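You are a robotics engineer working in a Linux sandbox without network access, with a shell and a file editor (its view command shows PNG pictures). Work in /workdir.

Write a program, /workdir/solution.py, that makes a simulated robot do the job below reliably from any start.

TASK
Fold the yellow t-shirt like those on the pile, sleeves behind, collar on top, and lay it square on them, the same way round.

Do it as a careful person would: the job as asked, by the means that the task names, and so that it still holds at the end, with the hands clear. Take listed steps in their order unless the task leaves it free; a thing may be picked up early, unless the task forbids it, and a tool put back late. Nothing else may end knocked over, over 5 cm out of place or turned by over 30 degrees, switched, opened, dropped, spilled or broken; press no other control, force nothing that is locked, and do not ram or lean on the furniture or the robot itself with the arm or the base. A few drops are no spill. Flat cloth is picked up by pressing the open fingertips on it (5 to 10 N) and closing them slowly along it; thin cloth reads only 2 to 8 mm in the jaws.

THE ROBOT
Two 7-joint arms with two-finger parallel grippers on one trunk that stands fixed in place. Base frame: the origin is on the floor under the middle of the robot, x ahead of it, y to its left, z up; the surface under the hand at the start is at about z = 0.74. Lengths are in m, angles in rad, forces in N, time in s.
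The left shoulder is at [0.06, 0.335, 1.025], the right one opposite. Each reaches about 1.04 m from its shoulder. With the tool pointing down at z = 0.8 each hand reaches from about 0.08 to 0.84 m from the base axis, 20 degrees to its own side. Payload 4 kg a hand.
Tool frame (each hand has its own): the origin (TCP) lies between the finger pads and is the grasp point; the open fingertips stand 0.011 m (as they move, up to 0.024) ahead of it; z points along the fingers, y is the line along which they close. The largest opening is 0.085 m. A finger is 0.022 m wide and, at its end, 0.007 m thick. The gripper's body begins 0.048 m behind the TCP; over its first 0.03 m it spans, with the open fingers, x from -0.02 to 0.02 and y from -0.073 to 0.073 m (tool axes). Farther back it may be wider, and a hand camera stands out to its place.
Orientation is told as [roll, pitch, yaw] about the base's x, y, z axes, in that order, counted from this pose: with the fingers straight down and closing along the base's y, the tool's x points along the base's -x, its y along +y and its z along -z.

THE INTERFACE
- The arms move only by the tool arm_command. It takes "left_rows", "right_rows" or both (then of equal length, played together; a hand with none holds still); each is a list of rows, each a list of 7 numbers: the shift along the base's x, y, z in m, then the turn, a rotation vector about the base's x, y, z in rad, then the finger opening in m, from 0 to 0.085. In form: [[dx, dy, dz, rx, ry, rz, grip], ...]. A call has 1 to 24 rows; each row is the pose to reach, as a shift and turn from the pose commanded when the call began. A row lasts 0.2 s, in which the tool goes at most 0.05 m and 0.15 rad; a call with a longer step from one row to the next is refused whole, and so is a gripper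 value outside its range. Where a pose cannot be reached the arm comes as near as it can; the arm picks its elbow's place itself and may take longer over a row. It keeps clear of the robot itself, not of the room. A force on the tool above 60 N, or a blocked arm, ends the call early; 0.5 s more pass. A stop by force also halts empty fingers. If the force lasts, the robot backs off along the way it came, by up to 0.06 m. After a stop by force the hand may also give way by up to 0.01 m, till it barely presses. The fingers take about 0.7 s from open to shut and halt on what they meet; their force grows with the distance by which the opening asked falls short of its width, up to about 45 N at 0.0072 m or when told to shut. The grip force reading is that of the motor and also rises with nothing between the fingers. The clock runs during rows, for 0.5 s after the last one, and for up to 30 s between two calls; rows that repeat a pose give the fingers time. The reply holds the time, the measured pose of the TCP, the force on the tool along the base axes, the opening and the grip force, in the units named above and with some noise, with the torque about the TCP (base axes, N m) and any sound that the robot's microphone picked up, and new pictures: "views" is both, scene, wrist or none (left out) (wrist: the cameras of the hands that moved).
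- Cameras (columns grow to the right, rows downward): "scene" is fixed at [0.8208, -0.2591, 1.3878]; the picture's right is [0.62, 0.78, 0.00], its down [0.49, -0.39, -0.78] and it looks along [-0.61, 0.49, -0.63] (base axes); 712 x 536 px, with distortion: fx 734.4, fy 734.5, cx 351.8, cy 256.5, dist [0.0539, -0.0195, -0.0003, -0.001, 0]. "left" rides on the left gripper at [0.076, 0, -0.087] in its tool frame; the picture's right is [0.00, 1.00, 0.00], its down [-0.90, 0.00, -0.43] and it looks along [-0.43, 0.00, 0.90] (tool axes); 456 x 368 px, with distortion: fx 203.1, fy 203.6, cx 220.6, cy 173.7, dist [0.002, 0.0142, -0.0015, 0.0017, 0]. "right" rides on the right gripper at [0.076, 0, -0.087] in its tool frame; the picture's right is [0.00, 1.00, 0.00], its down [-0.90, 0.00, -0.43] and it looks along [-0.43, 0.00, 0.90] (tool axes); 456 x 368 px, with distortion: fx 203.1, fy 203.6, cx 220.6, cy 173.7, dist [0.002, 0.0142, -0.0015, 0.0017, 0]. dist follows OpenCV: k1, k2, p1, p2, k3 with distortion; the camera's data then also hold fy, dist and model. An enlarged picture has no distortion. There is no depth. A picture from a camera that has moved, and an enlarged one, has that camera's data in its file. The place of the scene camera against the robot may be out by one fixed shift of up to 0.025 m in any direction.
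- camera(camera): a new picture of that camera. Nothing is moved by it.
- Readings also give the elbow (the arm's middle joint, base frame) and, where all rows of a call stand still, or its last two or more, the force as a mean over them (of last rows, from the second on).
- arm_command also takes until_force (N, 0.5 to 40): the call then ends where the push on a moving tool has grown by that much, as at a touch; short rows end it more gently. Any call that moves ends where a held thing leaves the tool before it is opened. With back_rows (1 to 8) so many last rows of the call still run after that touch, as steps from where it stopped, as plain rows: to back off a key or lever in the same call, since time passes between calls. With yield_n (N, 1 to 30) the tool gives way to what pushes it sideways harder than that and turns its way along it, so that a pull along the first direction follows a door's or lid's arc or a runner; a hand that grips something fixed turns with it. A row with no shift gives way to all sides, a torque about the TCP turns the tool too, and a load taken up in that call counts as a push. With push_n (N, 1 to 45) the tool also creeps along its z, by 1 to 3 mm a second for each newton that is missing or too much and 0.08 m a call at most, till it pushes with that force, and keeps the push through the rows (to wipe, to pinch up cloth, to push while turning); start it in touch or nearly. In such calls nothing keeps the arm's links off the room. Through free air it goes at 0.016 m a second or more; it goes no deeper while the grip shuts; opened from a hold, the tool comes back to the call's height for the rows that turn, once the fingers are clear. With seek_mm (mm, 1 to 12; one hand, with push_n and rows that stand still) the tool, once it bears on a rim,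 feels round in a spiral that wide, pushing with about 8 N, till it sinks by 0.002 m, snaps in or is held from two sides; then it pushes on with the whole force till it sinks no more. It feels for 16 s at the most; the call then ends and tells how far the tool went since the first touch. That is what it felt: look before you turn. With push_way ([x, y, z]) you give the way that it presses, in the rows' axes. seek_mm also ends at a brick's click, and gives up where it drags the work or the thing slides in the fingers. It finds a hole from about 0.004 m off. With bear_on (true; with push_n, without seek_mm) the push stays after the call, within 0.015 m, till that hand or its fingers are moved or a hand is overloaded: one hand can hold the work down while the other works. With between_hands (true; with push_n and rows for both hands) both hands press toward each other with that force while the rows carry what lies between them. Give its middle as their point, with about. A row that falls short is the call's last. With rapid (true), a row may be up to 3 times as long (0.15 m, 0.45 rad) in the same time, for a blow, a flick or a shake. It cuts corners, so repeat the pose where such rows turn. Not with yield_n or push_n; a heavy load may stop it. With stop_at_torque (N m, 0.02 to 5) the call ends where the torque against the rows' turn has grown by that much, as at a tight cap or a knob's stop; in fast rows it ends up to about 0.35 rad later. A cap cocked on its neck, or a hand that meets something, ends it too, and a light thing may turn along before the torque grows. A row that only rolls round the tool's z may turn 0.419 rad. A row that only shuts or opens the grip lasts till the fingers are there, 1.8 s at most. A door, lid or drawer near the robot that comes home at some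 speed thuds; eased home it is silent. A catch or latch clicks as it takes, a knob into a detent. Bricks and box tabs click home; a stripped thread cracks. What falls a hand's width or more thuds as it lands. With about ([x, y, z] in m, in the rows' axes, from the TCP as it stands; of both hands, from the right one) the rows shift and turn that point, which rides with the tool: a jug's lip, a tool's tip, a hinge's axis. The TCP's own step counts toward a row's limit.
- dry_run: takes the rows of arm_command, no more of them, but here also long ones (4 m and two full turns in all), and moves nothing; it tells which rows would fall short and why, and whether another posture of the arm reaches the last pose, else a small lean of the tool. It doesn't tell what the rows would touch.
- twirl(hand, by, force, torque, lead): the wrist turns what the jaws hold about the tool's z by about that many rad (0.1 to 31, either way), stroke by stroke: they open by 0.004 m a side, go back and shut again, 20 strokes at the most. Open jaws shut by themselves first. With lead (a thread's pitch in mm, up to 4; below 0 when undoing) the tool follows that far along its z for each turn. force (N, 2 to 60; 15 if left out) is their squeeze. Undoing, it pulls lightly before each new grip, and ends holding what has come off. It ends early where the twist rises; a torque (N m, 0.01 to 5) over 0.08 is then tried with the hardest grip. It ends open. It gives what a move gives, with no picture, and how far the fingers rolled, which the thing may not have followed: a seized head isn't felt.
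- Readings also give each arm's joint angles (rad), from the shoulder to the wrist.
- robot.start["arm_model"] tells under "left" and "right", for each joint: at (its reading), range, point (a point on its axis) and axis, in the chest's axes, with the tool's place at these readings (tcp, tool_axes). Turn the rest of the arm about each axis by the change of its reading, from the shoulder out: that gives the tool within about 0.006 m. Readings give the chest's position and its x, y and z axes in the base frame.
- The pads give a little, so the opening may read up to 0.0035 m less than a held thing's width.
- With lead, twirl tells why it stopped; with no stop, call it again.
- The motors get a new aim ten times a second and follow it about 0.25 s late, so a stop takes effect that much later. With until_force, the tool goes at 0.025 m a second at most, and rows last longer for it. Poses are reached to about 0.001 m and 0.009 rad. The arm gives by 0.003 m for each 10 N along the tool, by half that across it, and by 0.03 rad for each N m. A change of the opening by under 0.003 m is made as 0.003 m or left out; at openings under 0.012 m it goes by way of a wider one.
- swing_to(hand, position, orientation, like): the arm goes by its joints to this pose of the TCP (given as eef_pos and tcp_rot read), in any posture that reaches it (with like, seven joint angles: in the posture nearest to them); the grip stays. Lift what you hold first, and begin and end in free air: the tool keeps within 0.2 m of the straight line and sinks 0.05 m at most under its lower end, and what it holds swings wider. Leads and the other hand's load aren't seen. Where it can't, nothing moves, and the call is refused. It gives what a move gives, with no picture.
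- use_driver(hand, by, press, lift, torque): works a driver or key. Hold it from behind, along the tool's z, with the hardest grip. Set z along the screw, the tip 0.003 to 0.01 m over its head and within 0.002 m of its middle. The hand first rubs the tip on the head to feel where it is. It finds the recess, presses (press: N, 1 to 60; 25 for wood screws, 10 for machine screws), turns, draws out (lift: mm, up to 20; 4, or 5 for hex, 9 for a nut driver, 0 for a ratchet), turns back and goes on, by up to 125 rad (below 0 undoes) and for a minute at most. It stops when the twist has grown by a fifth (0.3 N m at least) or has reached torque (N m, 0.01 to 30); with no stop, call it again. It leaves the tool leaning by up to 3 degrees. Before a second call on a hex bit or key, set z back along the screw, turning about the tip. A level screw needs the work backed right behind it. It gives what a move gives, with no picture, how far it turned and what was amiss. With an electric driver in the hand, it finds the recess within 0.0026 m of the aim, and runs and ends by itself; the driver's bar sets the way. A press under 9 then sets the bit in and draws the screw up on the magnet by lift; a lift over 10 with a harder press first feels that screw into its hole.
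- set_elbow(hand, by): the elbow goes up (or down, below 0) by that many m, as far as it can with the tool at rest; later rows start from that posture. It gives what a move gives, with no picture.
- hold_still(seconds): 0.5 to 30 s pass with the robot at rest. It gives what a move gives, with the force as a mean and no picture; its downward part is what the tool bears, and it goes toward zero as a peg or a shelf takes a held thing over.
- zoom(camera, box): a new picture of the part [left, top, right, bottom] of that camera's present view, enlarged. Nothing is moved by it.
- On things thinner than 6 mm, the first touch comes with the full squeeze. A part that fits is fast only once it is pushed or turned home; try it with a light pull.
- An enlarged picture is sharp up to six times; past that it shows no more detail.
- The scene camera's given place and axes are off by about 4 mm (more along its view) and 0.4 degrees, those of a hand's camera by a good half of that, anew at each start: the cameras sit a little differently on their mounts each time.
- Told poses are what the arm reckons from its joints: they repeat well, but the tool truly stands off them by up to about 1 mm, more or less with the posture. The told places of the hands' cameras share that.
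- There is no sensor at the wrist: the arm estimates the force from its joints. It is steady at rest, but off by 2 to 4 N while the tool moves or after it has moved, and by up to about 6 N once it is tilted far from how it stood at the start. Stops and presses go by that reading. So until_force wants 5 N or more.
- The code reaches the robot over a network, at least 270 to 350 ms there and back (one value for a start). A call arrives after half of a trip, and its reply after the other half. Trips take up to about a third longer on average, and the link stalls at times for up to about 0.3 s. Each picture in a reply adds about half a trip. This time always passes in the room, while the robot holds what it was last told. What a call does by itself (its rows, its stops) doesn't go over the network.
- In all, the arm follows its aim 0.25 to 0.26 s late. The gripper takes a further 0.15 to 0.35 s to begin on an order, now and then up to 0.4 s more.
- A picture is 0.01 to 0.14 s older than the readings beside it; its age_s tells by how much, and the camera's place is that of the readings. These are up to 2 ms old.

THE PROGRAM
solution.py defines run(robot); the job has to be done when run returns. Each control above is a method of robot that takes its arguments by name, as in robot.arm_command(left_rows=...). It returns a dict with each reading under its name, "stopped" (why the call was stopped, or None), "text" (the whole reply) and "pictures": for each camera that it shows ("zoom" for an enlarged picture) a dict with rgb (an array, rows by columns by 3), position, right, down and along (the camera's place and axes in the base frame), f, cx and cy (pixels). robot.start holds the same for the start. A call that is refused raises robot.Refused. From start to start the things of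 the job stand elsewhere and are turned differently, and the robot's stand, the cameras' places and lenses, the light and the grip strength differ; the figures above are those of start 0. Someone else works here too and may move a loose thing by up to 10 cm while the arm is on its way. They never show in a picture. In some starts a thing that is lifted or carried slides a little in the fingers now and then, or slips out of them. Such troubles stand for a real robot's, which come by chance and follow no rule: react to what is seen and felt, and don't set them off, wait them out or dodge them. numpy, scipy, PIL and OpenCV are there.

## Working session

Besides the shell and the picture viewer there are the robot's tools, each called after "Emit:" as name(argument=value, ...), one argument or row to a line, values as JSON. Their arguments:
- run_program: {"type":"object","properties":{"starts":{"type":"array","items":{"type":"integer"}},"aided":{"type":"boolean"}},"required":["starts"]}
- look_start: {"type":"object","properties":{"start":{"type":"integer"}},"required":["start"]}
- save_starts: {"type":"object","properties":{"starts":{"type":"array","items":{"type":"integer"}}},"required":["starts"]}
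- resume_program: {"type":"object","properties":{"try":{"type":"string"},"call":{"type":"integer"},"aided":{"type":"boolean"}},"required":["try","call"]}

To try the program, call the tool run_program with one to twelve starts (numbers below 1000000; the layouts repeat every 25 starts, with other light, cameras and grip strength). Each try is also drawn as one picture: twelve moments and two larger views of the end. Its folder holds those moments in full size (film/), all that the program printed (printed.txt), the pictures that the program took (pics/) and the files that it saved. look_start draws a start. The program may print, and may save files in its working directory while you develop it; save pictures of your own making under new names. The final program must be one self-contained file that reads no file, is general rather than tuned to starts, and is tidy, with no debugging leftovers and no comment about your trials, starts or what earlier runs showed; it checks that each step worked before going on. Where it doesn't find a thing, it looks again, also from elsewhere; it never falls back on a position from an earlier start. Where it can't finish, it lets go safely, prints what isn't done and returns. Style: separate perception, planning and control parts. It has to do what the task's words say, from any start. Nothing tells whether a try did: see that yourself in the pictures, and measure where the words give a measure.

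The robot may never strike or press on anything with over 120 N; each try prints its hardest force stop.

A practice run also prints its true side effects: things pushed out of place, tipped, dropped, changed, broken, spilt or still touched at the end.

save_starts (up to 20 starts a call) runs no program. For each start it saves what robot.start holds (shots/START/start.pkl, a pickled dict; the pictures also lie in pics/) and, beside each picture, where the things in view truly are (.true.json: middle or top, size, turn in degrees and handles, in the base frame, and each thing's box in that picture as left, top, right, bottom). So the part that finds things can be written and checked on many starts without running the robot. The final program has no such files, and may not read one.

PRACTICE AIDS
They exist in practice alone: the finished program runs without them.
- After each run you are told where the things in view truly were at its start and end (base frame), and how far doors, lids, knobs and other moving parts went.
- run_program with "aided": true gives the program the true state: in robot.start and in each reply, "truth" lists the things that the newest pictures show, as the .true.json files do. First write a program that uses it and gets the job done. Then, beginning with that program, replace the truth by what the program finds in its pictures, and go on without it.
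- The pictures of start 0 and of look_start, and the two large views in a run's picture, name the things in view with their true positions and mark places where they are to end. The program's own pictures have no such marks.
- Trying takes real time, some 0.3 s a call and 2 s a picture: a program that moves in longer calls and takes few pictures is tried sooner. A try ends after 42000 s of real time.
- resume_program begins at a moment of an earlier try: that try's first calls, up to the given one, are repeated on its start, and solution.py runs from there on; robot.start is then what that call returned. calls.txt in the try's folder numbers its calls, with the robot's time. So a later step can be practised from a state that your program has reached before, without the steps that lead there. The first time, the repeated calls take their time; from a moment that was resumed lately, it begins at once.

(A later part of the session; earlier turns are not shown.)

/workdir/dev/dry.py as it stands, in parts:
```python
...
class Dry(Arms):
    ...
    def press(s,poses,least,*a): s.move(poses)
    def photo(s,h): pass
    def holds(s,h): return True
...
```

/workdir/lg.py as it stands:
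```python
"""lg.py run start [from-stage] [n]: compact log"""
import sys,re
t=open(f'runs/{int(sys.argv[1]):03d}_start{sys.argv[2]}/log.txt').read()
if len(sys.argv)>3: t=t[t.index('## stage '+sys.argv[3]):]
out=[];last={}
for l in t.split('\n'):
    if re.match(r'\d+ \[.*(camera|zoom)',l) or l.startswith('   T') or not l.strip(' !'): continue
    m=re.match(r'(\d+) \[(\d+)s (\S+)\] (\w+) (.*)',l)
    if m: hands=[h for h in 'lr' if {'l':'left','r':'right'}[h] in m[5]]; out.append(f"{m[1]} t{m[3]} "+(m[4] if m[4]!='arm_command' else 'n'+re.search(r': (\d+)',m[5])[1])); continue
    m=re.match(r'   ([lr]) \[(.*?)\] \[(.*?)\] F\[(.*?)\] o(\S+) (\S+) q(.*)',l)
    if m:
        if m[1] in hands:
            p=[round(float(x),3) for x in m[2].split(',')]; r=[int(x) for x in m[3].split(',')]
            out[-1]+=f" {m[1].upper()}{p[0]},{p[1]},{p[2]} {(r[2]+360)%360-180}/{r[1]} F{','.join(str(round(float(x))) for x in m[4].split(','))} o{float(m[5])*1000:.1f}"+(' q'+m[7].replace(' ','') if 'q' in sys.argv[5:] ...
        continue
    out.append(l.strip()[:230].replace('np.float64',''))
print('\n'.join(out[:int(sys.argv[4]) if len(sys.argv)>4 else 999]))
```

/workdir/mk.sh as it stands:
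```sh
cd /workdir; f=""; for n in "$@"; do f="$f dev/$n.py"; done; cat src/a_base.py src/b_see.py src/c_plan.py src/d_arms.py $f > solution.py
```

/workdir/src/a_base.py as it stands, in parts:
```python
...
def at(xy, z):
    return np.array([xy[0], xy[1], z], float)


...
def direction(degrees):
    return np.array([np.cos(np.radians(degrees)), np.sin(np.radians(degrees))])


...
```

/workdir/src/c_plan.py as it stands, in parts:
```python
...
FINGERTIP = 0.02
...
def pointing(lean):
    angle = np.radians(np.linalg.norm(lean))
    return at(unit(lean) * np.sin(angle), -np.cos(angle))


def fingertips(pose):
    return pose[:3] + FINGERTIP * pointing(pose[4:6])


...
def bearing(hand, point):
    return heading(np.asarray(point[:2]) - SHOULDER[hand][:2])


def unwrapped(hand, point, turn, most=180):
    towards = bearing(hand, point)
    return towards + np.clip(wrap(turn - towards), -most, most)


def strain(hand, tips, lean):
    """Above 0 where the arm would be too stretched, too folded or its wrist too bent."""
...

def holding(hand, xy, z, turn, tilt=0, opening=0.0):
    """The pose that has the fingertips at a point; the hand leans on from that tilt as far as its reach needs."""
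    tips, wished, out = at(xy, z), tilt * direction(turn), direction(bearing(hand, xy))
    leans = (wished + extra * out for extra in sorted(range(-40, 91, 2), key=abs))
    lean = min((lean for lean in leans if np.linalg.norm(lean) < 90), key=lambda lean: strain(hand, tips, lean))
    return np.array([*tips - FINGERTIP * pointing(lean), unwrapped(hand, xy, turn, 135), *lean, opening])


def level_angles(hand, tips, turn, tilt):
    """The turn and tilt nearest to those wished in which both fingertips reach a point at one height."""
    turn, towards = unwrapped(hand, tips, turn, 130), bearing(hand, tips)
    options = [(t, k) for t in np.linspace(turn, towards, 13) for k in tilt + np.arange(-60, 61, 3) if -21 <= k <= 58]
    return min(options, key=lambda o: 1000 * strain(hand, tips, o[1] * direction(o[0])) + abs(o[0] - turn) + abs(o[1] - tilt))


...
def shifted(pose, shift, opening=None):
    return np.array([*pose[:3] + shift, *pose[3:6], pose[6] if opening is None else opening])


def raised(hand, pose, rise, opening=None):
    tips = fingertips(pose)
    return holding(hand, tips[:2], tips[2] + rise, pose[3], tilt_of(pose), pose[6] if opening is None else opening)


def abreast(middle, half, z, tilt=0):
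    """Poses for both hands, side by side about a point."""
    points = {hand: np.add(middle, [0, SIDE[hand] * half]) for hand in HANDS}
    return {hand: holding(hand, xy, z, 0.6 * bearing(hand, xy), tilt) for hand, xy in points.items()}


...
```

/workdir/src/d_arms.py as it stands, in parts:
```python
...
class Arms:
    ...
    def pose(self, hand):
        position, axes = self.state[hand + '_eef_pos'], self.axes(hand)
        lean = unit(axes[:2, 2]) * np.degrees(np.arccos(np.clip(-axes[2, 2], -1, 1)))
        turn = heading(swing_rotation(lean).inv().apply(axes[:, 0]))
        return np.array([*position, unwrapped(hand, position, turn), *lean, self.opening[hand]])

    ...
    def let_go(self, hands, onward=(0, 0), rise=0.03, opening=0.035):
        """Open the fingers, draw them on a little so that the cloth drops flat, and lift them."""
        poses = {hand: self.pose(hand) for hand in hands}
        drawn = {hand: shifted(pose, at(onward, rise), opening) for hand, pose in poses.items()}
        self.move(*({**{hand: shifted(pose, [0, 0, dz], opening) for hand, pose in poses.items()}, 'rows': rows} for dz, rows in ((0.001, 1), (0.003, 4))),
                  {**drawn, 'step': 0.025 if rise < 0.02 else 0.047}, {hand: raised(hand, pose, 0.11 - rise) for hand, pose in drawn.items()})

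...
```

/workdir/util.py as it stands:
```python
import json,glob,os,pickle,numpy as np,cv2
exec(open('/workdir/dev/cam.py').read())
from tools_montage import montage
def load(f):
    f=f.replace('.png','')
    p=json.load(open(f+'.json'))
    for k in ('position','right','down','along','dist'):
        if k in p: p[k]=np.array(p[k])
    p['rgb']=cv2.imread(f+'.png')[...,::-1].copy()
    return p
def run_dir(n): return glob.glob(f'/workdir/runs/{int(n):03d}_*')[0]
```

```bash
cd /workdir && sed -i "s/    def photo(s,h): pass/    def photo(s,h): return None if getattr(s,'virt',None) else Arms.photo(s,h)/" dev/dry.py && sh mk.sh ids e8 dry rec && python mock.py 16 13 | cut -c1-200
```

```text
sides 24 
strip 0.21 0.99 half 10 
sweep 5 
slide 8 
carry 13 
back 8 
 clock 8.8
sides 24 
strip 0.21 0.99 half 10 
sweep 5 
slide 8 
carry 14 
back 8 
 clock 9.0
```

Emit:
run_program(
  starts=[0,5,10,16,3,13,6],
  aided=true,
)

```text
start 0: the program ran to its end; ended at 29 s after 11 calls; force stops 0; side effects: none; picture: runs/014_start0/film.png
truly, at the start (base frame, m): yellow t-shirt middle [0.563, 0.125, 0.775], its own corners (two of the hem, then the upper outer ends) [[0.49, 0.157, 0.742], [0.569, 0.148, 0.742], [0.546, 0.025, 0.741], [0.532, 0.213, 0.743]], the middle of its top edge [0.633, 0.045, 0.742], 18% lying open; folded yellow t-shirt middle [0.506, -0.404, 0.771], turned -67.0 degrees; folded yellow t-shirt middle [0.514, -0.395, 0.75], turned -69.0 degrees
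truly, at the end (base frame, m): yellow t-shirt middle [0.563, 0.125, 0.775], its own corners (two of the hem, then the upper outer ends) [[0.49, 0.157, 0.742], [0.569, 0.148, 0.742], [0.546, 0.025, 0.741], [0.532, 0.213, 0.743]], the middle of its top edge [0.633, 0.045, 0.742], 18% lying open; folded yellow t-shirt middle [0.506, -0.404, 0.771], turned -67.0 degrees; folded yellow t-shirt middle [0.514, -0.395, 0.75], turned -69.0 degrees
strip 0.21 0.99    ~~~~~~~~~~~~~~~^^^^^^^^^^^^^^^^^^^^^^^^^^^^^^^^^^^^^^^^^^^^^^^^^^^^^^^^^^
  File "solution.py", line 831, in call
    r=getattr(s._r,name)(**k); s.n+=1
           ~~~~~~~~~~~~^^
Refused: the rows must be a list of 1 to 24 entries

start 5: the program ran to its end; ended at 26 s after 11 calls; force stops 0; side effects: none; picture: runs/014_start5/film.png
truly, at the start (base frame, m): yellow t-shirt middle [0.567, 0.45, 0.775], its own corners (two of the hem, then the upper outer ends) [[0.488, 0.458, 0.742], [0.565, 0.474, 0.742], [0.581, 0.35, 0.741], [0.51, 0.524, 0.743]], the middle of its top edge [0.659, 0.395, 0.742], 18% lying open; folded yellow t-shirt middle [0.679, -0.139, 0.771], turned -95.0 degrees; folded yellow t-shirt middle [0.688, -0.141, 0.75], turned -98.0 degrees
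truly, at the end (base frame, m): yellow t-shirt middle [0.567, 0.45, 0.775], its own corners (two of the hem, then the upper outer ends) [[0.488, 0.458, 0.742], [0.565, 0.474, 0.742], [0.581, 0.35, 0.741], [0.51, 0.524, 0.743]], the middle of its top edge [0.659, 0.395, 0.742], 18% lying open; folded yellow t-shirt middle [0.679, -0.139, 0.771], turned -95.0 degrees; folded yellow t-shirt middle [0.688, -0.141, 0.75], turned -98.0 degrees
strip 0.21 0.99 half 10 left hand would fall short: row 9 (row 9: joint 4 at its end (1 is at the shoulder); short by 0.017 m and 0.0 rad; another posture of the arm reaches the last pose)
   ~~~~~~~~~~~~~~~^^^^^^^^^^^^^^^^^^^^^^^^^^^^^^^^^^^^^^^^^^^^^^^^^^^^^^^^^^
  File "solution.py", line 831, in call
    r=getattr(s._r,name)(**k); s.n+=1
           ~~~~~~~~~~~~^^
Refused: the rows must be a list of 1 to 24 entries

start 10: the program ran to its end; ended at 27 s after 11 calls; force stops 0; side effects: none; picture: runs/014_start10/film.png
truly, at the start (base frame, m): yellow t-shirt middle [0.46, -0.139, 0.775], its own corners (two of the hem, then the upper outer ends) [[0.384, -0.115, 0.742], [0.463, -0.116, 0.742], [0.451, -0.24, 0.741], [0.42, -0.055, 0.743]], the middle of its top edge [0.537, -0.213, 0.742], 18% lying open; folded yellow t-shirt middle [0.412, -0.597, 0.771], turned -57.0 degrees; folded yellow t-shirt middle [0.417, -0.588, 0.75], turned -60.0 degrees
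truly, at the end (base frame, m): yellow t-shirt middle [0.46, -0.139, 0.775], its own corners (two of the hem, then the upper outer ends) [[0.384, -0.115, 0.742], [0.463, -0.116, 0.742], [0.451, -0.24, 0.741], [0.42, -0.055, 0.743]], the middle of its top edge [0.537, -0.213, 0.742], 18% lying open; folded yellow t-shirt middle [0.412, -0.597, 0.771], turned -57.0 degrees; folded yellow t-shirt middle [0.417, -0.588, 0.75], turned -60.0 degrees
strip 0.21 0.99    ~~~~~~~~~~~~~~~^^^^^^^^^^^^^^^^^^^^^^^^^^^^^^^^^^^^^^^^^^^^^^^^^^^^^^^^^^
  File "solution.py", line 831, in call
    r=getattr(s._r,name)(**k); s.n+=1
           ~~~~~~~~~~~~^^
Refused: the rows must be a list of 1 to 24 entries

start 16: the program ran to its end; ended at 32 s after 14 calls; force stops 0; side effects: none; picture: runs/014_start16/film.png
truly, at the start (base frame, m): yellow t-shirt middle [0.562, -0.183, 0.775], its own corners (two of the hem, then the upper outer ends) [[0.482, -0.187, 0.742], [0.556, -0.159, 0.742], [0.59, -0.28, 0.741], [0.494, -0.118, 0.743]], the middle of its top edge [0.66, -0.223, 0.742], 18% lying open
truly, at the end (base frame, m): yellow t-shirt middle [0.562, -0.183, 0.775], its own corners (two of the hem, then the upper outer ends) [[0.482, -0.187, 0.742], [0.556, -0.159, 0.742], [0.59, -0.28, 0.741], [0.494, -0.118, 0.743]], the middle of its top edge [0.66, -0.223, 0.742], 18% lying open
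strip 0.21 0.99

start 3: the program ran to its end; ended at 35 s after 14 calls; force stops 0; side effects: none; picture: runs/014_start3/film.png
truly, at the start (base frame, m): yellow t-shirt middle [0.527, -0.245, 0.775], its own corners (two of the hem, then the upper outer ends) [[0.449, -0.266, 0.742], [0.516, -0.224, 0.742], [0.575, -0.334, 0.741], [0.447, -0.196, 0.743]], the middle of its top edge [0.631, -0.264, 0.742], 18% lying open
truly, at the end (base frame, m): yellow t-shirt middle [0.527, -0.245, 0.775], its own corners (two of the hem, then the upper outer ends) [[0.449, -0.266, 0.742], [0.516, -0.224, 0.742], [0.575, -0.334, 0.741], [0.447, -0.196, 0.743]], the middle of its top edge [0.631, -0.264, 0.742], 18% lying open
strip 0.21 0.99 half 10 right hand would fall short: row 9 (row 9: joint 4 at its end (1 is at the shoulder); short by 0.006 m and 0.0 rad; another posture of the arm reaches the last pose)

start 13: the program ran to its end; ended at 32 s after 14 calls; force stops 0; side effects: none; picture: runs/014_start13/film.png
truly, at the start (base frame, m): yellow t-shirt middle [0.473, -0.043, 0.775], its own corners (two of the hem, then the upper outer ends) [[0.393, -0.048, 0.742], [0.467, -0.019, 0.742], [0.503, -0.139, 0.741], [0.404, 0.021, 0.743]], the middle of its top edge [0.572, -0.082, 0.742], 18% lying open; folded yellow t-shirt middle [0.517, -0.749, 0.771], turned -60.0 degrees; folded yellow t-shirt middle [0.523, -0.74, 0.75], turned -62.0 degrees
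truly, at the end (base frame, m): yellow t-shirt middle [0.473, -0.043, 0.775], its own corners (two of the hem, then the upper outer ends) [[0.393, -0.048, 0.742], [0.467, -0.019, 0.742], [0.503, -0.139, 0.741], [0.404, 0.021, 0.743]], the middle of its top edge [0.572, -0.082, 0.742], 18% lying open; folded yellow t-shirt middle [0.517, -0.749, 0.771], turned -60.0 degrees; folded yellow t-shirt middle [0.523, -0.74, 0.75], turned -62.0 degrees
strip 0.21 0.99

start 6: the program ran to its end; ended at 31 s after 14 calls; force stops 0; side effects: none; picture: runs/014_start6/film.png
truly, at the start (base frame, m): yellow t-shirt middle [0.621, -0.036, 0.775], its own corners (two of the hem, then the upper outer ends) [[0.55, 0.001, 0.742], [0.628, -0.013, 0.742], [0.597, -0.134, 0.741], [0.595, 0.054, 0.743]], the middle of its top edge [0.686, -0.12, 0.742], 18% lying open
truly, at the end (base frame, m): yellow t-shirt middle [0.621, -0.036, 0.775], its own corners (two of the hem, then the upper outer ends) [[0.55, 0.001, 0.742], [0.628, -0.013, 0.742], [0.597, -0.134, 0.741], [0.595, 0.054, 0.743]], the middle of its top edge [0.686, -0.12, 0.742], 18% lying open; folded yellow t-shirt middle [0.637, -0.656, 0.771], turned -87.0 degrees
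strip 0.21 0.99 half 10 left hand would fall short: row 9 (row 9: joint 4 at its end (1 is at the shoulder); short by 0.005 m and 0.0 rad; another posture of the arm reaches the last pose)
```

```bash
cd /workdir && python - <<'E'
s=open('src/c_plan.py').read()
a=s.index('def holding'); b=s.index('def level_angles')
s=s[:a]+'''def reaching(hand, tips, turn, wished, opening):
    """The pose that has the fingertips at a point; the hand leans on from the lean wished as far as its reach needs."""
    out = direction(bearing(hand, tips))
    leans = (wished + extra * out for extra in sorted(range(-40, 91, 2), key=abs))
    lean = min((lean for lean in leans if np.linalg.norm(lean) < 90), key=lambda lean: strain(hand, tips, lean))
    return np.array([*tips - FINGERTIP * pointing(lean), unwrapped(hand, tips, turn, 135), *lean, opening])


def holding(hand, xy, z, turn, tilt=0, opening=0.0):
    return reaching(hand, at(xy, z), turn, tilt * direction(turn), opening)


def moved(hand, pose, shift, opening=None):
    return reaching(hand, fingertips(pose) + shift, pose[3], pose[4:6], pose[6] if opening is None else opening)


'''+s[b:]
a=s.index('def raised'); b=s.index('def abreast')
s=s[:a]+'''def raised(hand, pose, rise):
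    return moved(hand, pose, [0, 0, rise])


'''+s[b:]
open('src/c_plan.py','w').write(s)
s=open('src/d_arms.py').read()
s=s.replace("drawn = {hand: shifted(pose, at(onward, rise), opening)","drawn = {hand: moved(hand, pose, at(onward, rise), opening)")
open('src/d_arms.py','w').write(s)
E
sh mk.sh ids e8 rec && python mock.py 0 24 23 5 8 21 10 16 3 13 6 19 | paste - - | cut -c1-200
```

```text
strip 0.212 0.98 folded 0.238 0.208 0.99 laid 0.222 0.203 0.97 [-0.002  0.002] 0	 clock 149.6
strip 0.21 0.96 folded 0.238 0.206 0.97 laid 0.222 0.204 0.99 [-0.002  0.001] 0	 clock 173.9
strip 0.21 0.97 folded 0.238 0.206 0.98 laid 0.22 0.202 0.97 [-0.001  0.001] 0	 clock 157.2
strip 0.211 0.97 folded 0.24 0.208 0.98 laid 0.221 0.203 0.98 [-0.002 -0.001] 0	 clock 154.4
strip 0.21 0.97 folded 0.238 0.206 0.98 laid 0.221 0.202 0.97 [-0.002  0.001] 0	 clock 161.6
strip 0.21 0.97 folded 0.238 0.206 0.98 laid 0.221 0.203 0.97 [-0.002  0.001] 0	 clock 152.6
strip 0.21 0.97 folded 0.238 0.206 0.98 laid 0.222 0.203 0.97 [-0.002  0.002] 0	 clock 152.4
strip 0.211 0.96 folded 0.238 0.21 0.99 laid 0.222 0.202 0.97 [-0.002 -0.001] 0	 clock 175.1
strip 0.212 0.98 folded 0.24 0.206 0.98 laid 0.222 0.204 0.96 [-0.002 -0.001] 0	 clock 175.5
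strip 0.21 0.97 folded 0.238 0.208 0.98 laid 0.222 0.203 0.97 [-0.001  0.002] 0	 clock 180.4
strip 0.21 0.98 folded 0.238 0.206 0.98 laid 0.222 0.203 0.97 [-0.002 -0.001] 0	 clock 174.0
strip 0.21 0.97 folded 0.238 0.206 0.98 laid 0.22 0.203 0.97 [-0.002  0.002] 0	 clock 179.0
```

Emit:
run_program(
  starts=[200,224,223,205,208,221,210,216,203,213,206,219],
  aided=true,
)

```text
start 200: the program ran to its end; ended at 198 s after 100 calls; force stops 0; side effects: none; picture: runs/015_start200/film.png
truly, at the start (base frame, m): yellow t-shirt middle [0.563, 0.125, 0.775], its own corners (two of the hem, then the upper outer ends) [[0.49, 0.157, 0.742], [0.569, 0.148, 0.742], [0.546, 0.025, 0.741], [0.532, 0.213, 0.743]], the middle of its top edge [0.633, 0.044, 0.742], 18% lying open; folded yellow t-shirt middle [0.506, -0.405, 0.771], turned -67.0 degrees; folded yellow t-shirt middle [0.514, -0.395, 0.75], turned -69.0 degrees
truly, at the end (base frame, m): yellow t-shirt middle [0.492, -0.413, 0.794], its own corners (two of the hem, then the upper outer ends) [[0.593, -0.328, 0.792], [0.626, -0.401, 0.797], [0.46, -0.498, 0.801], [0.419, -0.317, 0.77]], the middle of its top edge [0.606, -0.404, 0.806], 29% lying open; folded yellow t-shirt middle [0.506, -0.405, 0.771], turned -67.0 degrees; folded yellow t-shirt middle [0.514, -0.395, 0.75], turned -69.0 degrees
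strip 0.211 0.89 folded 0.234 0.221 0.9 laid 0.23 0.221 0.9 [-0.001  0.001] -2

start 224: the program ran to its end; ended at 273 s after 123 calls; force stops 0; side effects: none; picture: runs/015_start224/film.png
truly, at the start (base frame, m): yellow t-shirt middle [0.623, 0.055, 0.775], its own corners (two of the hem, then the upper outer ends) [[0.551, 0.089, 0.742], [0.629, 0.078, 0.742], [0.602, -0.044, 0.741], [0.594, 0.144, 0.743]], the middle of its top edge [0.69, -0.028, 0.742], 18% lying open; folded yellow t-shirt middle [0.561, -0.511, 0.771], turned -88.0 degrees; folded yellow t-shirt middle [0.57, -0.505, 0.75], turned -90.0 degrees
truly, at the end (base frame, m): yellow t-shirt middle [0.518, -0.514, 0.792], its own corners (two of the hem, then the upper outer ends) [[0.63, -0.467, 0.794], [0.63, -0.54, 0.799], [0.464, -0.648, 0.783], [0.468, -0.413, 0.77]], the middle of its top edge [0.635, -0.519, 0.807], 29% lying open; folded yellow t-shirt middle [0.555, -0.523, 0.771], turned -80.0 degrees; folded yellow t-shirt middle [0.566, -0.507, 0.75], turned -84.0 degrees
strip 0.215 0.91 folded 0.226 0.242 0.88 laid 0.233 0.241 0.88 [-0.01  0.01] -3

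start 223: the program ran to its end; ended at 220 s after 106 calls; force stops 0; side effects: none; picture: runs/015_start223/film.png
truly, at the start (base frame, m): yellow t-shirt middle [0.516, -0.032, 0.775], its own corners (two of the hem, then the upper outer ends) [[0.44, -0.01, 0.742], [0.519, -0.008, 0.742], [0.512, -0.133, 0.741], [0.473, 0.051, 0.743]], the middle of its top edge [0.596, -0.103, 0.742], 18% lying open
truly, at the end (base frame, m): yellow t-shirt middle [0.57, -0.533, 0.796], its own corners (two of the hem, then the upper outer ends) [[0.65, -0.449, 0.791], [0.679, -0.525, 0.793], [0.552, -0.636, 0.79], [0.495, -0.461, 0.8]], the middle of its top edge [0.682, -0.483, 0.787], 27% lying open; folded yellow t-shirt middle [0.586, -0.534, 0.771], turned -62.0 degrees; folded yellow t-shirt middle [0.593, -0.525, 0.75], turned -64.0 degrees
strip 0.21 0.94 folded 0.23 0.216 0.9 laid 0.221 0.215 0.88 [-0.004  0.007] -1

start 205: the program ran to its end; ended at 311 s after 136 calls; force stops 0; side effects: none; picture: runs/015_start205/film.png
truly, at the start (base frame, m): yellow t-shirt middle [0.567, 0.45, 0.775], its own corners (two of the hem, then the upper outer ends) [[0.488, 0.458, 0.742], [0.565, 0.474, 0.742], [0.581, 0.35, 0.741], [0.51, 0.524, 0.743]], the middle of its top edge [0.659, 0.395, 0.742], 18% lying open
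truly, at the end (base frame, m): yellow t-shirt middle [0.638, -0.044, 0.774], its own corners (two of the hem, then the upper outer ends) [[0.709, -0.019, 0.756], [0.717, -0.006, 0.754], [0.663, -0.01, 0.765], [0.599, -0.075, 0.807]], the middle of its top edge [0.708, -0.056, 0.775], 24% lying open; folded yellow t-shirt middle [0.687, -0.172, 0.771], turned -88.0 degrees; folded yellow t-shirt middle [0.696, -0.165, 0.75], turned -91.0 degrees
strip 0.208 0.92 folded 0.222 0.209 0.88 EMPTY laid 0.253 0.365 0.65 [-0.019  0.087] -2

start 208: the program ran to its end; ended at 232 s after 106 calls; force stops 0; side effects: none; picture: runs/015_start208/film.png
truly, at the start (base frame, m): yellow t-shirt middle [0.43, 0.047, 0.775], its own corners (two of the hem, then the upper outer ends) [[0.356, 0.019, 0.742], [0.418, 0.067, 0.742], [0.486, -0.037, 0.741], [0.346, 0.088, 0.743]], the middle of its top edge [0.536, 0.037, 0.742], 18% lying open
truly, at the end (base frame, m): yellow t-shirt middle [0.35, -0.513, 0.798], its own corners (two of the hem, then the upper outer ends) [[0.431, -0.498, 0.793], [0.313, -0.411, 0.747], [0.329, -0.644, 0.784], [0.355, -0.429, 0.816]], the middle of its top edge [0.48, -0.547, 0.789], 26% lying open; folded yellow t-shirt middle [0.386, -0.539, 0.771], turned -82.0 degrees; folded yellow t-shirt middle [0.398, -0.528, 0.75], turned -85.0 degrees
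strip 0.203 0.9 folded 0.234 0.203 0.86 laid 0.225 0.22 0.83 [-0.008  0.014] -4

start 221: the program ran to its end; ended at 156 s after 57 calls; force stops 3, the hardest at 60 N; side effects: none; picture: runs/015_start221/film.png
truly, at the start (base frame, m): yellow t-shirt middle [0.494, 0.033, 0.775], its own corners (two of the hem, then the upper outer ends) [[0.416, 0.052, 0.742], [0.495, 0.057, 0.742], [0.493, -0.068, 0.741], [0.448, 0.115, 0.743]], the middle of its top edge [0.577, -0.034, 0.742], 18% lying open
truly, at the end (base frame, m): yellow t-shirt middle [0.494, 0.033, 0.775], its own corners (two of the hem, then the upper outer ends) [[0.416, 0.052, 0.742], [0.495, 0.057, 0.742], [0.493, -0.068, 0.741], [0.448, 0.115, 0.743]], the middle of its top edge [0.577, -0.034, 0.742], 18% lying open
no hem no hem no hem

start 210: the program ran to its end; ended at 258 s after 125 calls; force stops 0; side effects: none; picture: runs/015_start210/film.png
truly, at the start (base frame, m): yellow t-shirt middle [0.46, -0.139, 0.775], its own corners (two of the hem, then the upper outer ends) [[0.384, -0.115, 0.742], [0.463, -0.116, 0.742], [0.451, -0.24, 0.741], [0.42, -0.055, 0.743]], the middle of its top edge [0.537, -0.213, 0.742], 18% lying open; folded yellow t-shirt middle [0.412, -0.597, 0.771], turned -57.0 degrees; folded yellow t-shirt middle [0.417, -0.588, 0.75], turned -60.0 degrees
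truly, at the end (base frame, m): yellow t-shirt middle [0.33, -0.601, 0.785], its own corners (two of the hem, then the upper outer ends) [[0.398, -0.736, 0.742], [0.407, -0.691, 0.815], [0.301, -0.54, 0.761], [0.327, -0.501, 0.751]], the middle of its top edge [0.306, -0.478, 0.769], 23% lying open; folded yellow t-shirt middle [0.419, -0.593, 0.771], turned -56.0 degrees; folded yellow t-shirt middle [0.419, -0.586, 0.75], turned -60.0 degrees
strip 0.212 0.93 EMPTY folded 0.219 0.224 0.92 laid 0.248 0.277 0.67 [-0.02   0.017] -4

start 216: the program ran to its end; ended at 311 s after 136 calls; force stops 0; side effects: tee pile was pushed out of place; picture: runs/015_start216/film.png
truly, at the start (base frame, m): yellow t-shirt middle [0.562, -0.183, 0.775], its own corners (two of the hem, then the upper outer ends) [[0.482, -0.187, 0.742], [0.556, -0.159, 0.742], [0.59, -0.28, 0.741], [0.494, -0.118, 0.743]], the middle of its top edge [0.66, -0.223, 0.742], 18% lying open
truly, at the end (base frame, m): yellow t-shirt middle [0.701, -0.621, 0.786], its own corners (two of the hem, then the upper outer ends) [[0.737, -0.703, 0.788], [0.827, -0.557, 0.742], [0.575, -0.588, 0.789], [0.732, -0.618, 0.8]], the middle of its top edge [0.686, -0.752, 0.783], 27% lying open; folded yellow t-shirt middle [0.64, -0.703, 0.771], turned -174.0 degrees; folded yellow t-shirt middle [0.651, -0.7, 0.75], turned -166.0 degrees
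strip 0.206 0.88 folded 0.215 0.215 0.94 laid 0.228 0.259 0.76 [-0.009  0.024] 8

start 203: the program ran to its end; ended at 308 s after 134 calls; force stops 0; side effects: none; picture: runs/015_start203/film.png
truly, at the start (base frame, m): yellow t-shirt middle [0.527, -0.245, 0.775], its own corners (two of the hem, then the upper outer ends) [[0.449, -0.266, 0.742], [0.516, -0.224, 0.742], [0.575, -0.334, 0.741], [0.447, -0.196, 0.743]], the middle of its top edge [0.631, -0.264, 0.742], 18% lying open; folded yellow t-shirt middle [0.493, -0.828, 0.771], turned -99.0 degrees; folded yellow t-shirt middle [0.502, -0.833, 0.75], turned -101.0 degrees
truly, at the end (base frame, m): yellow t-shirt middle [0.464, -0.809, 0.793], its own corners (two of the hem, then the upper outer ends) [[0.594, -0.802, 0.793], [0.591, -0.874, 0.793], [0.414, -0.869, 0.795], [0.473, -0.767, 0.791]], the middle of its top edge [0.569, -0.83, 0.787], 28% lying open; folded yellow t-shirt middle [0.494, -0.822, 0.771], turned -99.0 degrees
strip 0.196 0.85 folded 0.224 0.203 0.92 laid 0.232 0.207 0.91 [-0.009  0.004] -2

start 213: the program ran to its end; ended at 252 s after 122 calls; force stops 2, the hardest at 69 N; side effects: none; picture: runs/015_start213/film.png
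truly, at the start (base frame, m): yellow t-shirt middle [0.473, -0.043, 0.775], its own corners (two of the hem, then the upper outer ends) [[0.393, -0.048, 0.742], [0.467, -0.019, 0.742], [0.503, -0.139, 0.741], [0.404, 0.021, 0.743]], the middle of its top edge [0.572, -0.082, 0.742], 18% lying open
truly, at the end (base frame, m): yellow t-shirt middle [0.785, -0.054, 0.756], its own corners (two of the hem, then the upper outer ends) [[0.899, 0.026, 0.757], [0.898, -0.071, 0.755], [0.775, -0.114, 0.749], [0.774, -0.008, 0.751]], the middle of its top edge [0.873, -0.073, 0.78], 27% lying open; folded yellow t-shirt middle [0.505, -0.738, 0.771], turned -62.0 degrees; folded yellow t-shirt middle [0.515, -0.733, 0.75], turned -63.0 degrees
strip 0.206 0.92 EMPTY folded 0.219 0.215 0.9 EMPTY laid 0.214 0.193 0.9 [-0.002  0.001] 0

start 206: the program ran to its end; ended at 273 s after 118 calls; force stops 0; side effects: tee pile was pushed out of place; tee pile was pushed out of place; picture: runs/015_start206/film.png
truly, at the start (base frame, m): yellow t-shirt middle [0.621, -0.036, 0.775], its own corners (two of the hem, then the upper outer ends) [[0.55, 0.001, 0.742], [0.628, -0.013, 0.742], [0.597, -0.134, 0.741], [0.595, 0.054, 0.743]], the middle of its top edge [0.686, -0.12, 0.742], 18% lying open
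truly, at the end (base frame, m): yellow t-shirt middle [0.616, -0.644, 0.796], its own corners (two of the hem, then the upper outer ends) [[0.719, -0.728, 0.795], [0.659, -0.795, 0.8], [0.573, -0.674, 0.787], [0.64, -0.602, 0.79]], the middle of its top edge [0.681, -0.648, 0.812], 27% lying open; folded yellow t-shirt middle [0.619, -0.68, 0.771], turned -133.0 degrees; folded yellow t-shirt middle [0.643, -0.631, 0.75], turned -129.0 degrees
strip 0.212 0.9 EMPTY folded 0.232 0.216 0.93 laid 0.224 0.216 0.89 [-0.006  0.011] -2

start 219: the program ran to its end; ended at 288 s after 128 calls; force stops 0; side effects: none; picture: runs/015_start219/film.png
truly, at the start (base frame, m): yellow t-shirt middle [0.544, -0.084, 0.775], its own corners (two of the hem, then the upper outer ends) [[0.464, -0.08, 0.742], [0.541, -0.06, 0.742], [0.562, -0.183, 0.741], [0.483, -0.012, 0.743]], the middle of its top edge [0.638, -0.134, 0.742], 18% lying open
truly, at the end (base frame, m): yellow t-shirt middle [0.532, -0.717, 0.804], its own corners (two of the hem, then the upper outer ends) [[0.626, -0.822, 0.742], [0.654, -0.661, 0.79], [0.552, -0.774, 0.821], [0.49, -0.661, 0.795]], the middle of its top edge [0.575, -0.649, 0.787], 22% lying open; folded yellow t-shirt middle [0.564, -0.689, 0.771], turned -40.0 degrees
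strip 0.193 0.84 folded 0.236 0.205 0.84 laid 0.233 0.218 0.82 [-0.005 -0.003] 18
```

```bash
cd /workdir && python sv.py 15 'strip,folded,swept,laid' 200 224 223 205 208 210 --px 290 --cols 7; cp tmp/a.png tmp/b.png; python sv.py 15 'strip,folded,swept,laid' 216 203 213 206 219 --px 290 --cols 6
```

```text
(no output)
```

View /workdir/tmp/b.png

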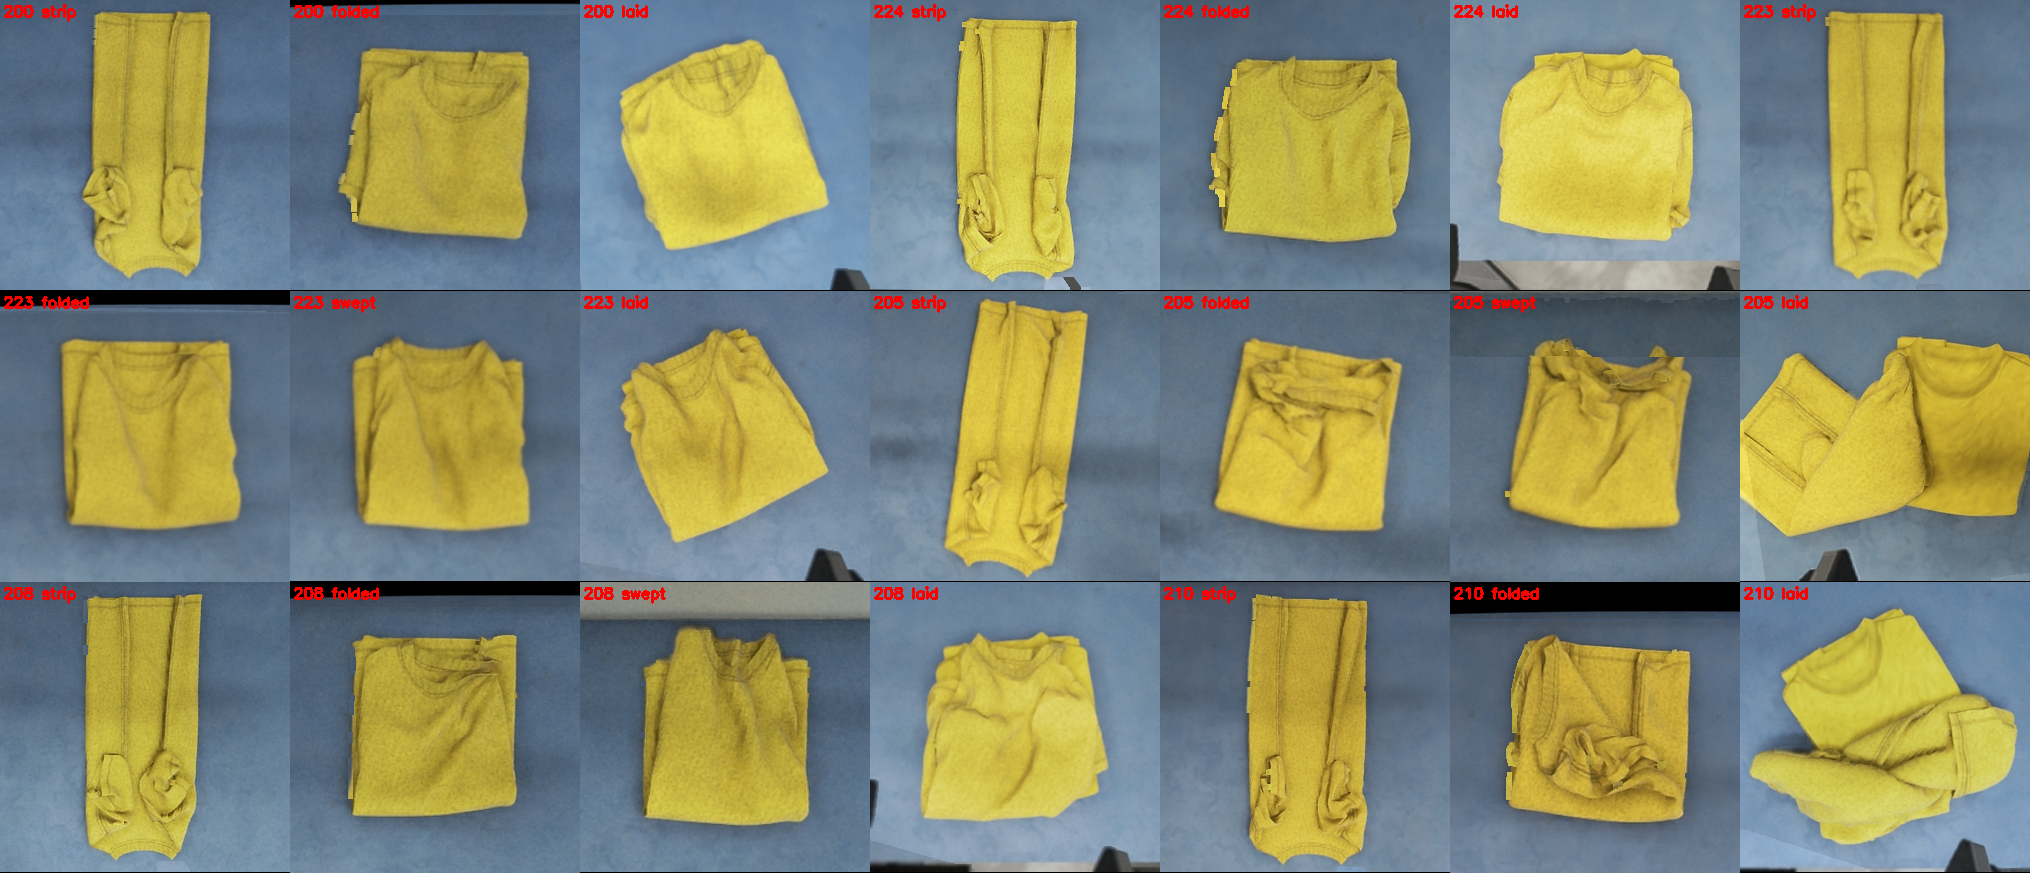

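View /workdir/tmp/a.png

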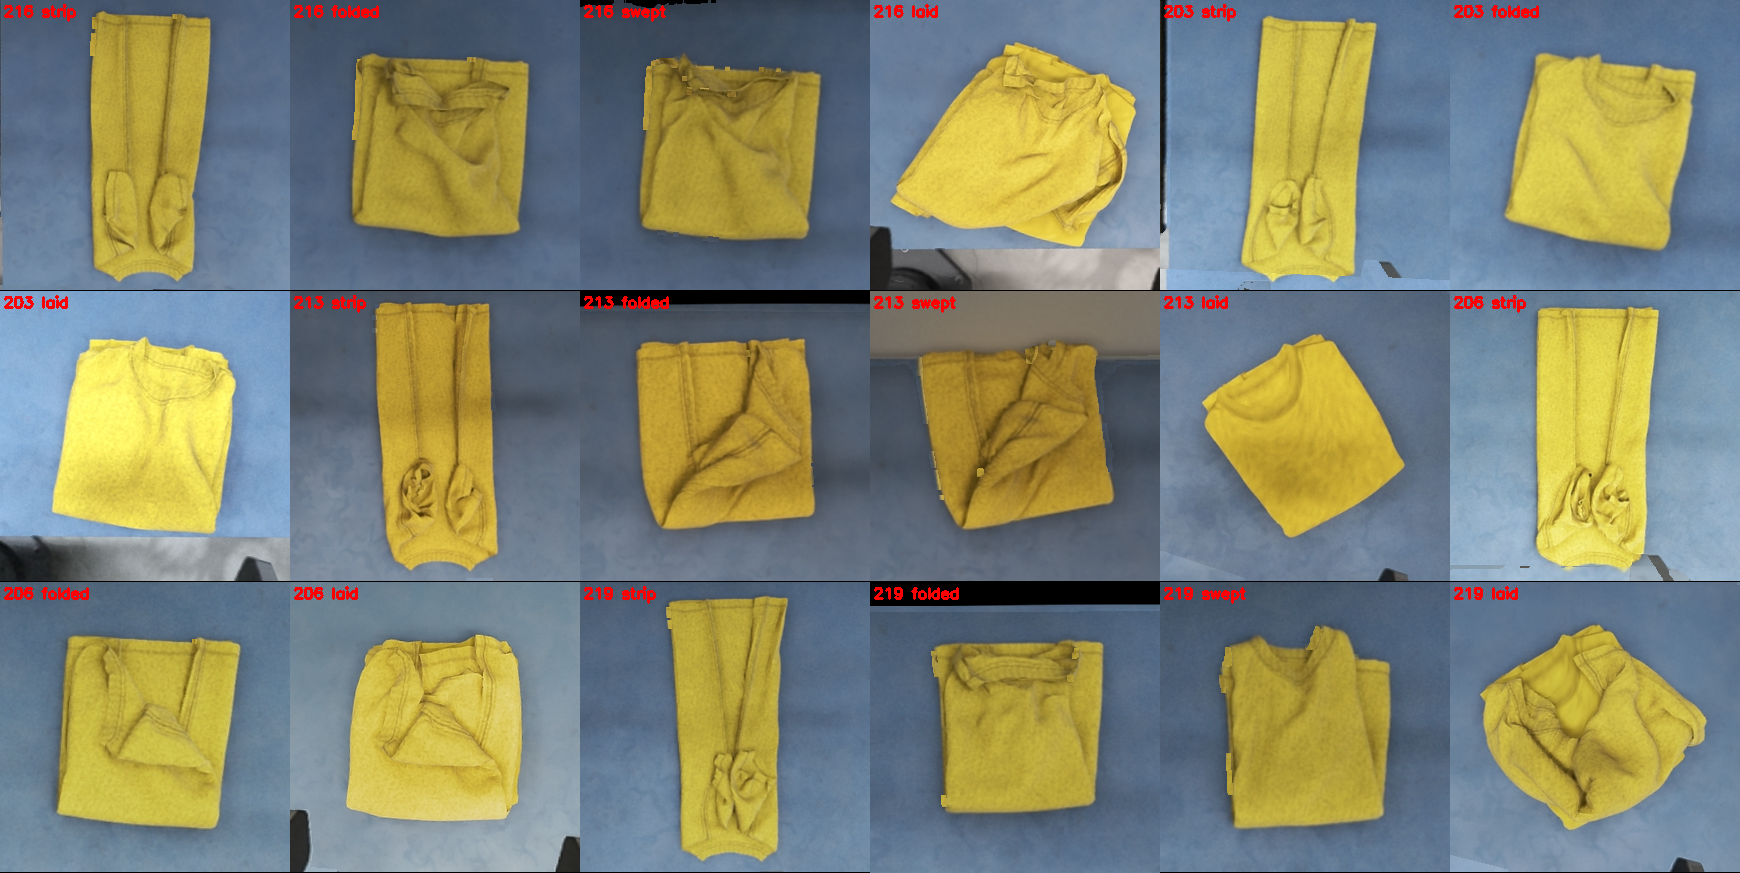

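```bash
cd /workdir && head -c 2500 runs/015_start221/log.txt | cut -c1-200; python lg.py 15 221 heap 22 q | cut -c1-260; echo ------213; python lg.py 15 213 folded 16 | cut -c1-240; grep "## table" runs/015*/log.txt | cut -c1-150
```

```text
1 [24s 7.5] swing_to {'hand': 'right', 'position': [0.4948236190979496, -0.4, 1.2393185165257814], 'orientation': [0.0, 0.2617993877991496, 3.141592653589793], 'like': [0.14838712234895587, 0.4, 0.0, 
   l [0.4443, 0.3127, 1.108] [0, 0, 0] F[-0.4, -0.7, 0.3] o0.0852 0.1 q[0.9, 0.2, 1.1, 1.5, -0.2, 1.5, -2.9]
   r [0.4948, -0.4002, 1.2393] [0, 15, 180] F[-1.2, -1.0, -0.9] o0.0852 0.1 q[-0.3, 0.2, -0.2, 1.1, -0.0, 1.6, 0.2]
2 [52s 16.4] swing_to {'hand': 'left', 'position': [0.4948236190979496, 0.25, 1.2393185165257814], 'orientation': [2.220446049250313e-16, 0.2617993877991496, 3.141592653589793], 'like': [0.19304715628
   l [0.495, 0.2506, 1.2392] [0, 15, -180] F[-1.7, 0.3, 1.5] o0.0852 0.0 q[0.4, 0.2, 0.2, 1.1, 0.0, 1.6, -0.2]
   r [0.4947, -0.4001, 1.2393] [0, 15, -180] F[-0.1, -0.5, -0.9] o0.0852 0.0 q[-0.3, 0.2, -0.2, 1.1, -0.0, 1.6, 0.2]
3 [55s None] camera {'camera': 'left'}
   T [[0.416, 0.052, 0.742], [0.495, 0.057, 0.742], [0.493, -0.068, 0.741], [0.448, 0.115, 0.743]] n[0.577, -0.034, 0.742] open0.18 top0.871
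4 [57s None] camera {'camera': 'right'}
   T [[0.416, 0.052, 0.742], [0.495, 0.057, 0.742], [0.493, -0.068, 0.741], [0.448, 0.115, 0.743]] n[0.577, -0.034, 0.742] open0.18 top0.871
## table Table(front=0.236, left=0.386) [0.499, 0.034] 27.0 0.106
## stage heap
5 [70s 21.6] arm_command {'left_rows': 15, 'right_rows': 15}
   l [0.4097, -0.4188, 1.2314] [50, 30, -166] F[1.3, -0.9, 2.2] o0.0852 0.0 q[1.2, 0.7, 0.0, 0.7, 0.3, 0.8, -1.3]
   r [0.4147, -0.7104, 1.2393] [1, 13, 180] F[-0.8, 0.2, -2.1] o0.0852 0.0 q[-0.9, 0.5, 0.1, 0.7, -0.2, 1.9, 0.9]
6 [73s None] camera {'camera': 'left'}
   T [[0.416, 0.052, 0.742], [0.495, 0.057, 0.742], [0.493, -0.068, 0.741], [0.448, 0.115, 0.743]] n[0.577, -0.034, 0.742] open0.18 top0.871
7 [75s None] camera {'camera': 'right'}
   T [[0.416, 0.052, 0.742], [0.495, 0.057, 0.742], [0.493, -0.068, 0.741], [0.448, 0.115, 0.743]] n[0.577, -0.034, 0.742] open0.18 top0.871
8 [77s None] zoom {'camera': 'left', 'box': [150, 5, 410, 215]}
9 [79s None] zoom {'camera': 'right', 'box': [30, 5, 290, 215]}
## stage hover
## grips [0.282, -0.483, 0.765, -107.479, -10.813, -34.338, 0.045] [0.487, -0.658, 0.764, -28.217, -10.574, 5.674, 0.045]
10 [90s 27.2] arm_command {'left_rows': 13, 'right_rows': 13}
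   l [0.2821, -0.4809, 0.8941] [-2, 40, 72] F[-0.5, -0.3, 1.4] o0.0456 0.1 q[0.9, 1.2, -0.8, 0.7, 0.4, 0.8, 0.6]
   r [0.4878, -0.658, 0.8941] [0, -12, 152] F[-2.0, -1.7
## stage heap
5 t21.6 n15 L0.41,-0.419,1.231 14/30 F1,-1,2 o85.2 q[1.2,0.7,0.0,0.7,0.3,0.8,-1.3] R0.415,-0.71,1.239 0/13 F-1,0,-2 o85.2 q[-0.9,0.5,0.1,0.7,-0.2,1.9,0.9]
## stage hover
## grips [0.282, -0.483, 0.765, -107.479, -10.813, -34.338, 0.045] [0.487, -0.658, 0.764, -28.217, -10.574, 5.674, 0.045]
10 t27.2 n13 L0.282,-0.481,0.894 -108/40 F0,0,1 o45.6 q[0.9,1.2,-0.8,0.7,0.4,0.8,0.6] R0.488,-0.658,0.894 -28/-12 F-2,-2,0 o45.2 q[-0.6,0.8,0.2,1.1,-0.1,1.4,0.2]
13 t30.0 n5 L0.286,-0.498,0.797 -108/40 F0,-2,1 o45.6 q[1.0,1.4,-0.8,0.6,0.4,0.7,0.7] R0.491,-0.662,0.795 -28/-12 F-2,-2,1 o44.4 q[-0.5,1.0,0.2,1.2,-0.1,1.2,0.2]
! stops so far: 1, the hardest at 60 N
! stopped in row 5 (left hand): the force on the tool passed its limit at 60 N (the readings are from after the stop); the commanded pose is now the measured one
## press {'left': -0.2, 'right': 1.1}
14 t31.0 n1 L0.287,-0.498,0.797 -108/40 F2,-1,2 o45.6 q[1.0,1.4,-0.8,0.6,0.4,0.7,0.7] R0.492,-0.662,0.795 -28/-12 F-1,-3,6 o44.4 q[-0.6,1.0,0.2,1.2,-0.1,1.2,0.2]
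! stops so far: 1, the hardest at 60 N
## press {'left': 0.1, 'right': 6.1}
15 t32.0 n1 L0.286,-0.498,0.795 -109/40 F2,3,5 o45.6 q[1.0,1.4,-0.8,0.7,0.4,0.7,0.7] R0.492,-0.662,0.793 -28/-12 F-1,0,6 o44.8 q[-0.6,1.0,0.2,1.2,-0.1,1.2,0.2]
! stops so far: 1, the hardest at 60 N
16 t34.1 n1 L0.287,-0.498,0.797 -109/40 F0,2,10 o0.0 q[1.0,1.4,-0.8,0.6,0.4,0.7,0.7] R0.493,-0.664,0.795 -29/-11 F2,-3,9 o0.0 q[-0.5,1.0,0.2,1.2,-0.1,1.2,0.2]
! stops so far: 1, the hardest at 60 N
17 t40.4 n24 L0.603,0.046,1.116 20/13 F0,0,1 o0.0 q[0.5,0.6,-0.1,0.9,0.2,1.4,-0.9] R0.604,-0.241,1.116 -16/13 F-1,0,0 o0.0 q[0.2,0.4,0.1,1.2,-0.1,1.3,-0.3]
! stops so far: 1, the hardest at 60 N
18 t43.0 n7 L0.696,0.247,1.277 -5/33 F0,0,2 o0.0 q[0.1,0.5,-0.2,0.7,0.1,1.4,-0.1] R0.694,-0.038,1.275 13/40 F0,-1,-1 o0.0 q[0.4,0.5,-0.0,0.7,0.1,1.2,-0.2]
! stops so far: 1, the hardest at 60 N
19 t49.4 n3 L0.695,0.366,1.277 2/33 F0,0,1 o0.0 q[-0.1,0.5,-0.1,0.7,0.1,1.4,-0.0] R0.694,-0.158,1.276 9/35 F0,-2,-1 o0.0 q[0.3,0.5,0.0,0.7,0.0,1.4,-0.1]
! stops so far: 1, the hardest at 60 N
------213
## stage folded
75 t156.9 n11 L0.53,0.139,1.239 0/12 F-2,-1,1 o84.8 R0.53,-0.201,1.24 0/12 F-1,1,-1 o84.8
80 t165.2 n22 L0.86,0.049,0.877 -25/36 F-1,0,0 o49.9 R0.867,-0.099,0.875 31/36 F-6,-1,2 o50.4
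## stage swept
81 t169.1 n10 L0.612,0.139,1.238 0/21 F-1,-1,1 o84.8 R0.615,-0.202,1.24 0/18 F-1,1,1 o85.3
86 t174.4 n7 L0.417,0.384,1.171 0/12 F0,-2,0 o84.8
## stage pile
87 t178.4 n12 R0.436,-0.71,1.139 -21/24 F1,1,2 o85.3
## push [0.561, -0.842] [-0.06, 0.13]
90 t181.8 n7 R0.581,-0.878,0.929 -62/16 F-1,0,0 o85.3
91 t187.2 n19 R0.525,-0.76,0.906 -62/-6 F0,1,1 o85.3
## stage pushed
92 t189.8 n7 R0.373,-0.588,1.139 -17/24 F1,0,-1 o85.3
## spots [0.097, 0.094] [0.085, -0.092] -0.109
## stage hover
## grips [0.872, 0.078, 0.763, -58.217, 25.281, -40.803, 0.05] [0.887, -0.12, 0.763, 54.517, 26.121, 36.643, 0.05]
runs/015_start200/log.txt:## table Table(front=0.2819999999999999, left=0.442) [0.505, -0.403] 20.0 0.017
runs/015_start203/log.txt:## table Table(front=0.2839999999999999, left=0.09999999999999998) [0.495, -0.827] -11.0 -0.18
runs/015_start205/log.txt:## table Table(front=0.3859999999999999, left=0.744) [0.679, -0.139] -7.0 0.281
runs/015_start206/log.txt:## table Table(front=0.3839999999999999, left=0.33999999999999997) [0.643, -0.658] 0.0 0.0
runs/015_start208/log.txt:## table Table(front=0.18999999999999995, left=0.34199999999999997) [0.392, -0.537] 6.0 0.0
runs/015_start210/log.txt:## table Table(front=0.18799999999999994, left=0.242) [0.419, -0.59] 29.0 -0.038
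runs/015_start213/log.txt:## table Table(front=0.18599999999999994, left=0.244) [0.519, -0.742] 28.0 -0.036
runs/015_start216/log.txt:## table Table(front=0.33399999999999996, left=0.19999999999999996) [0.663, -0.672] -30.0 -0.08
runs/015_start219/log.txt:## table Table(front=0.2839999999999999, left=0.29200000000000004) [0.555, -0.688] 27.0 0.0
runs/015_start221/log.txt:## table Table(front=0.236, left=0.386) [0.499, 0.034] 27.0 0.106
runs/015_start223/log.txt:## table Table(front=0.2859999999999999, left=0.34199999999999997) [0.588, -0.529] 26.0 0.0
runs/015_start224/log.txt:## table Table(front=0.3839999999999999, left=0.33799999999999997) [0.564, -0.51] -1.0 0.0
```

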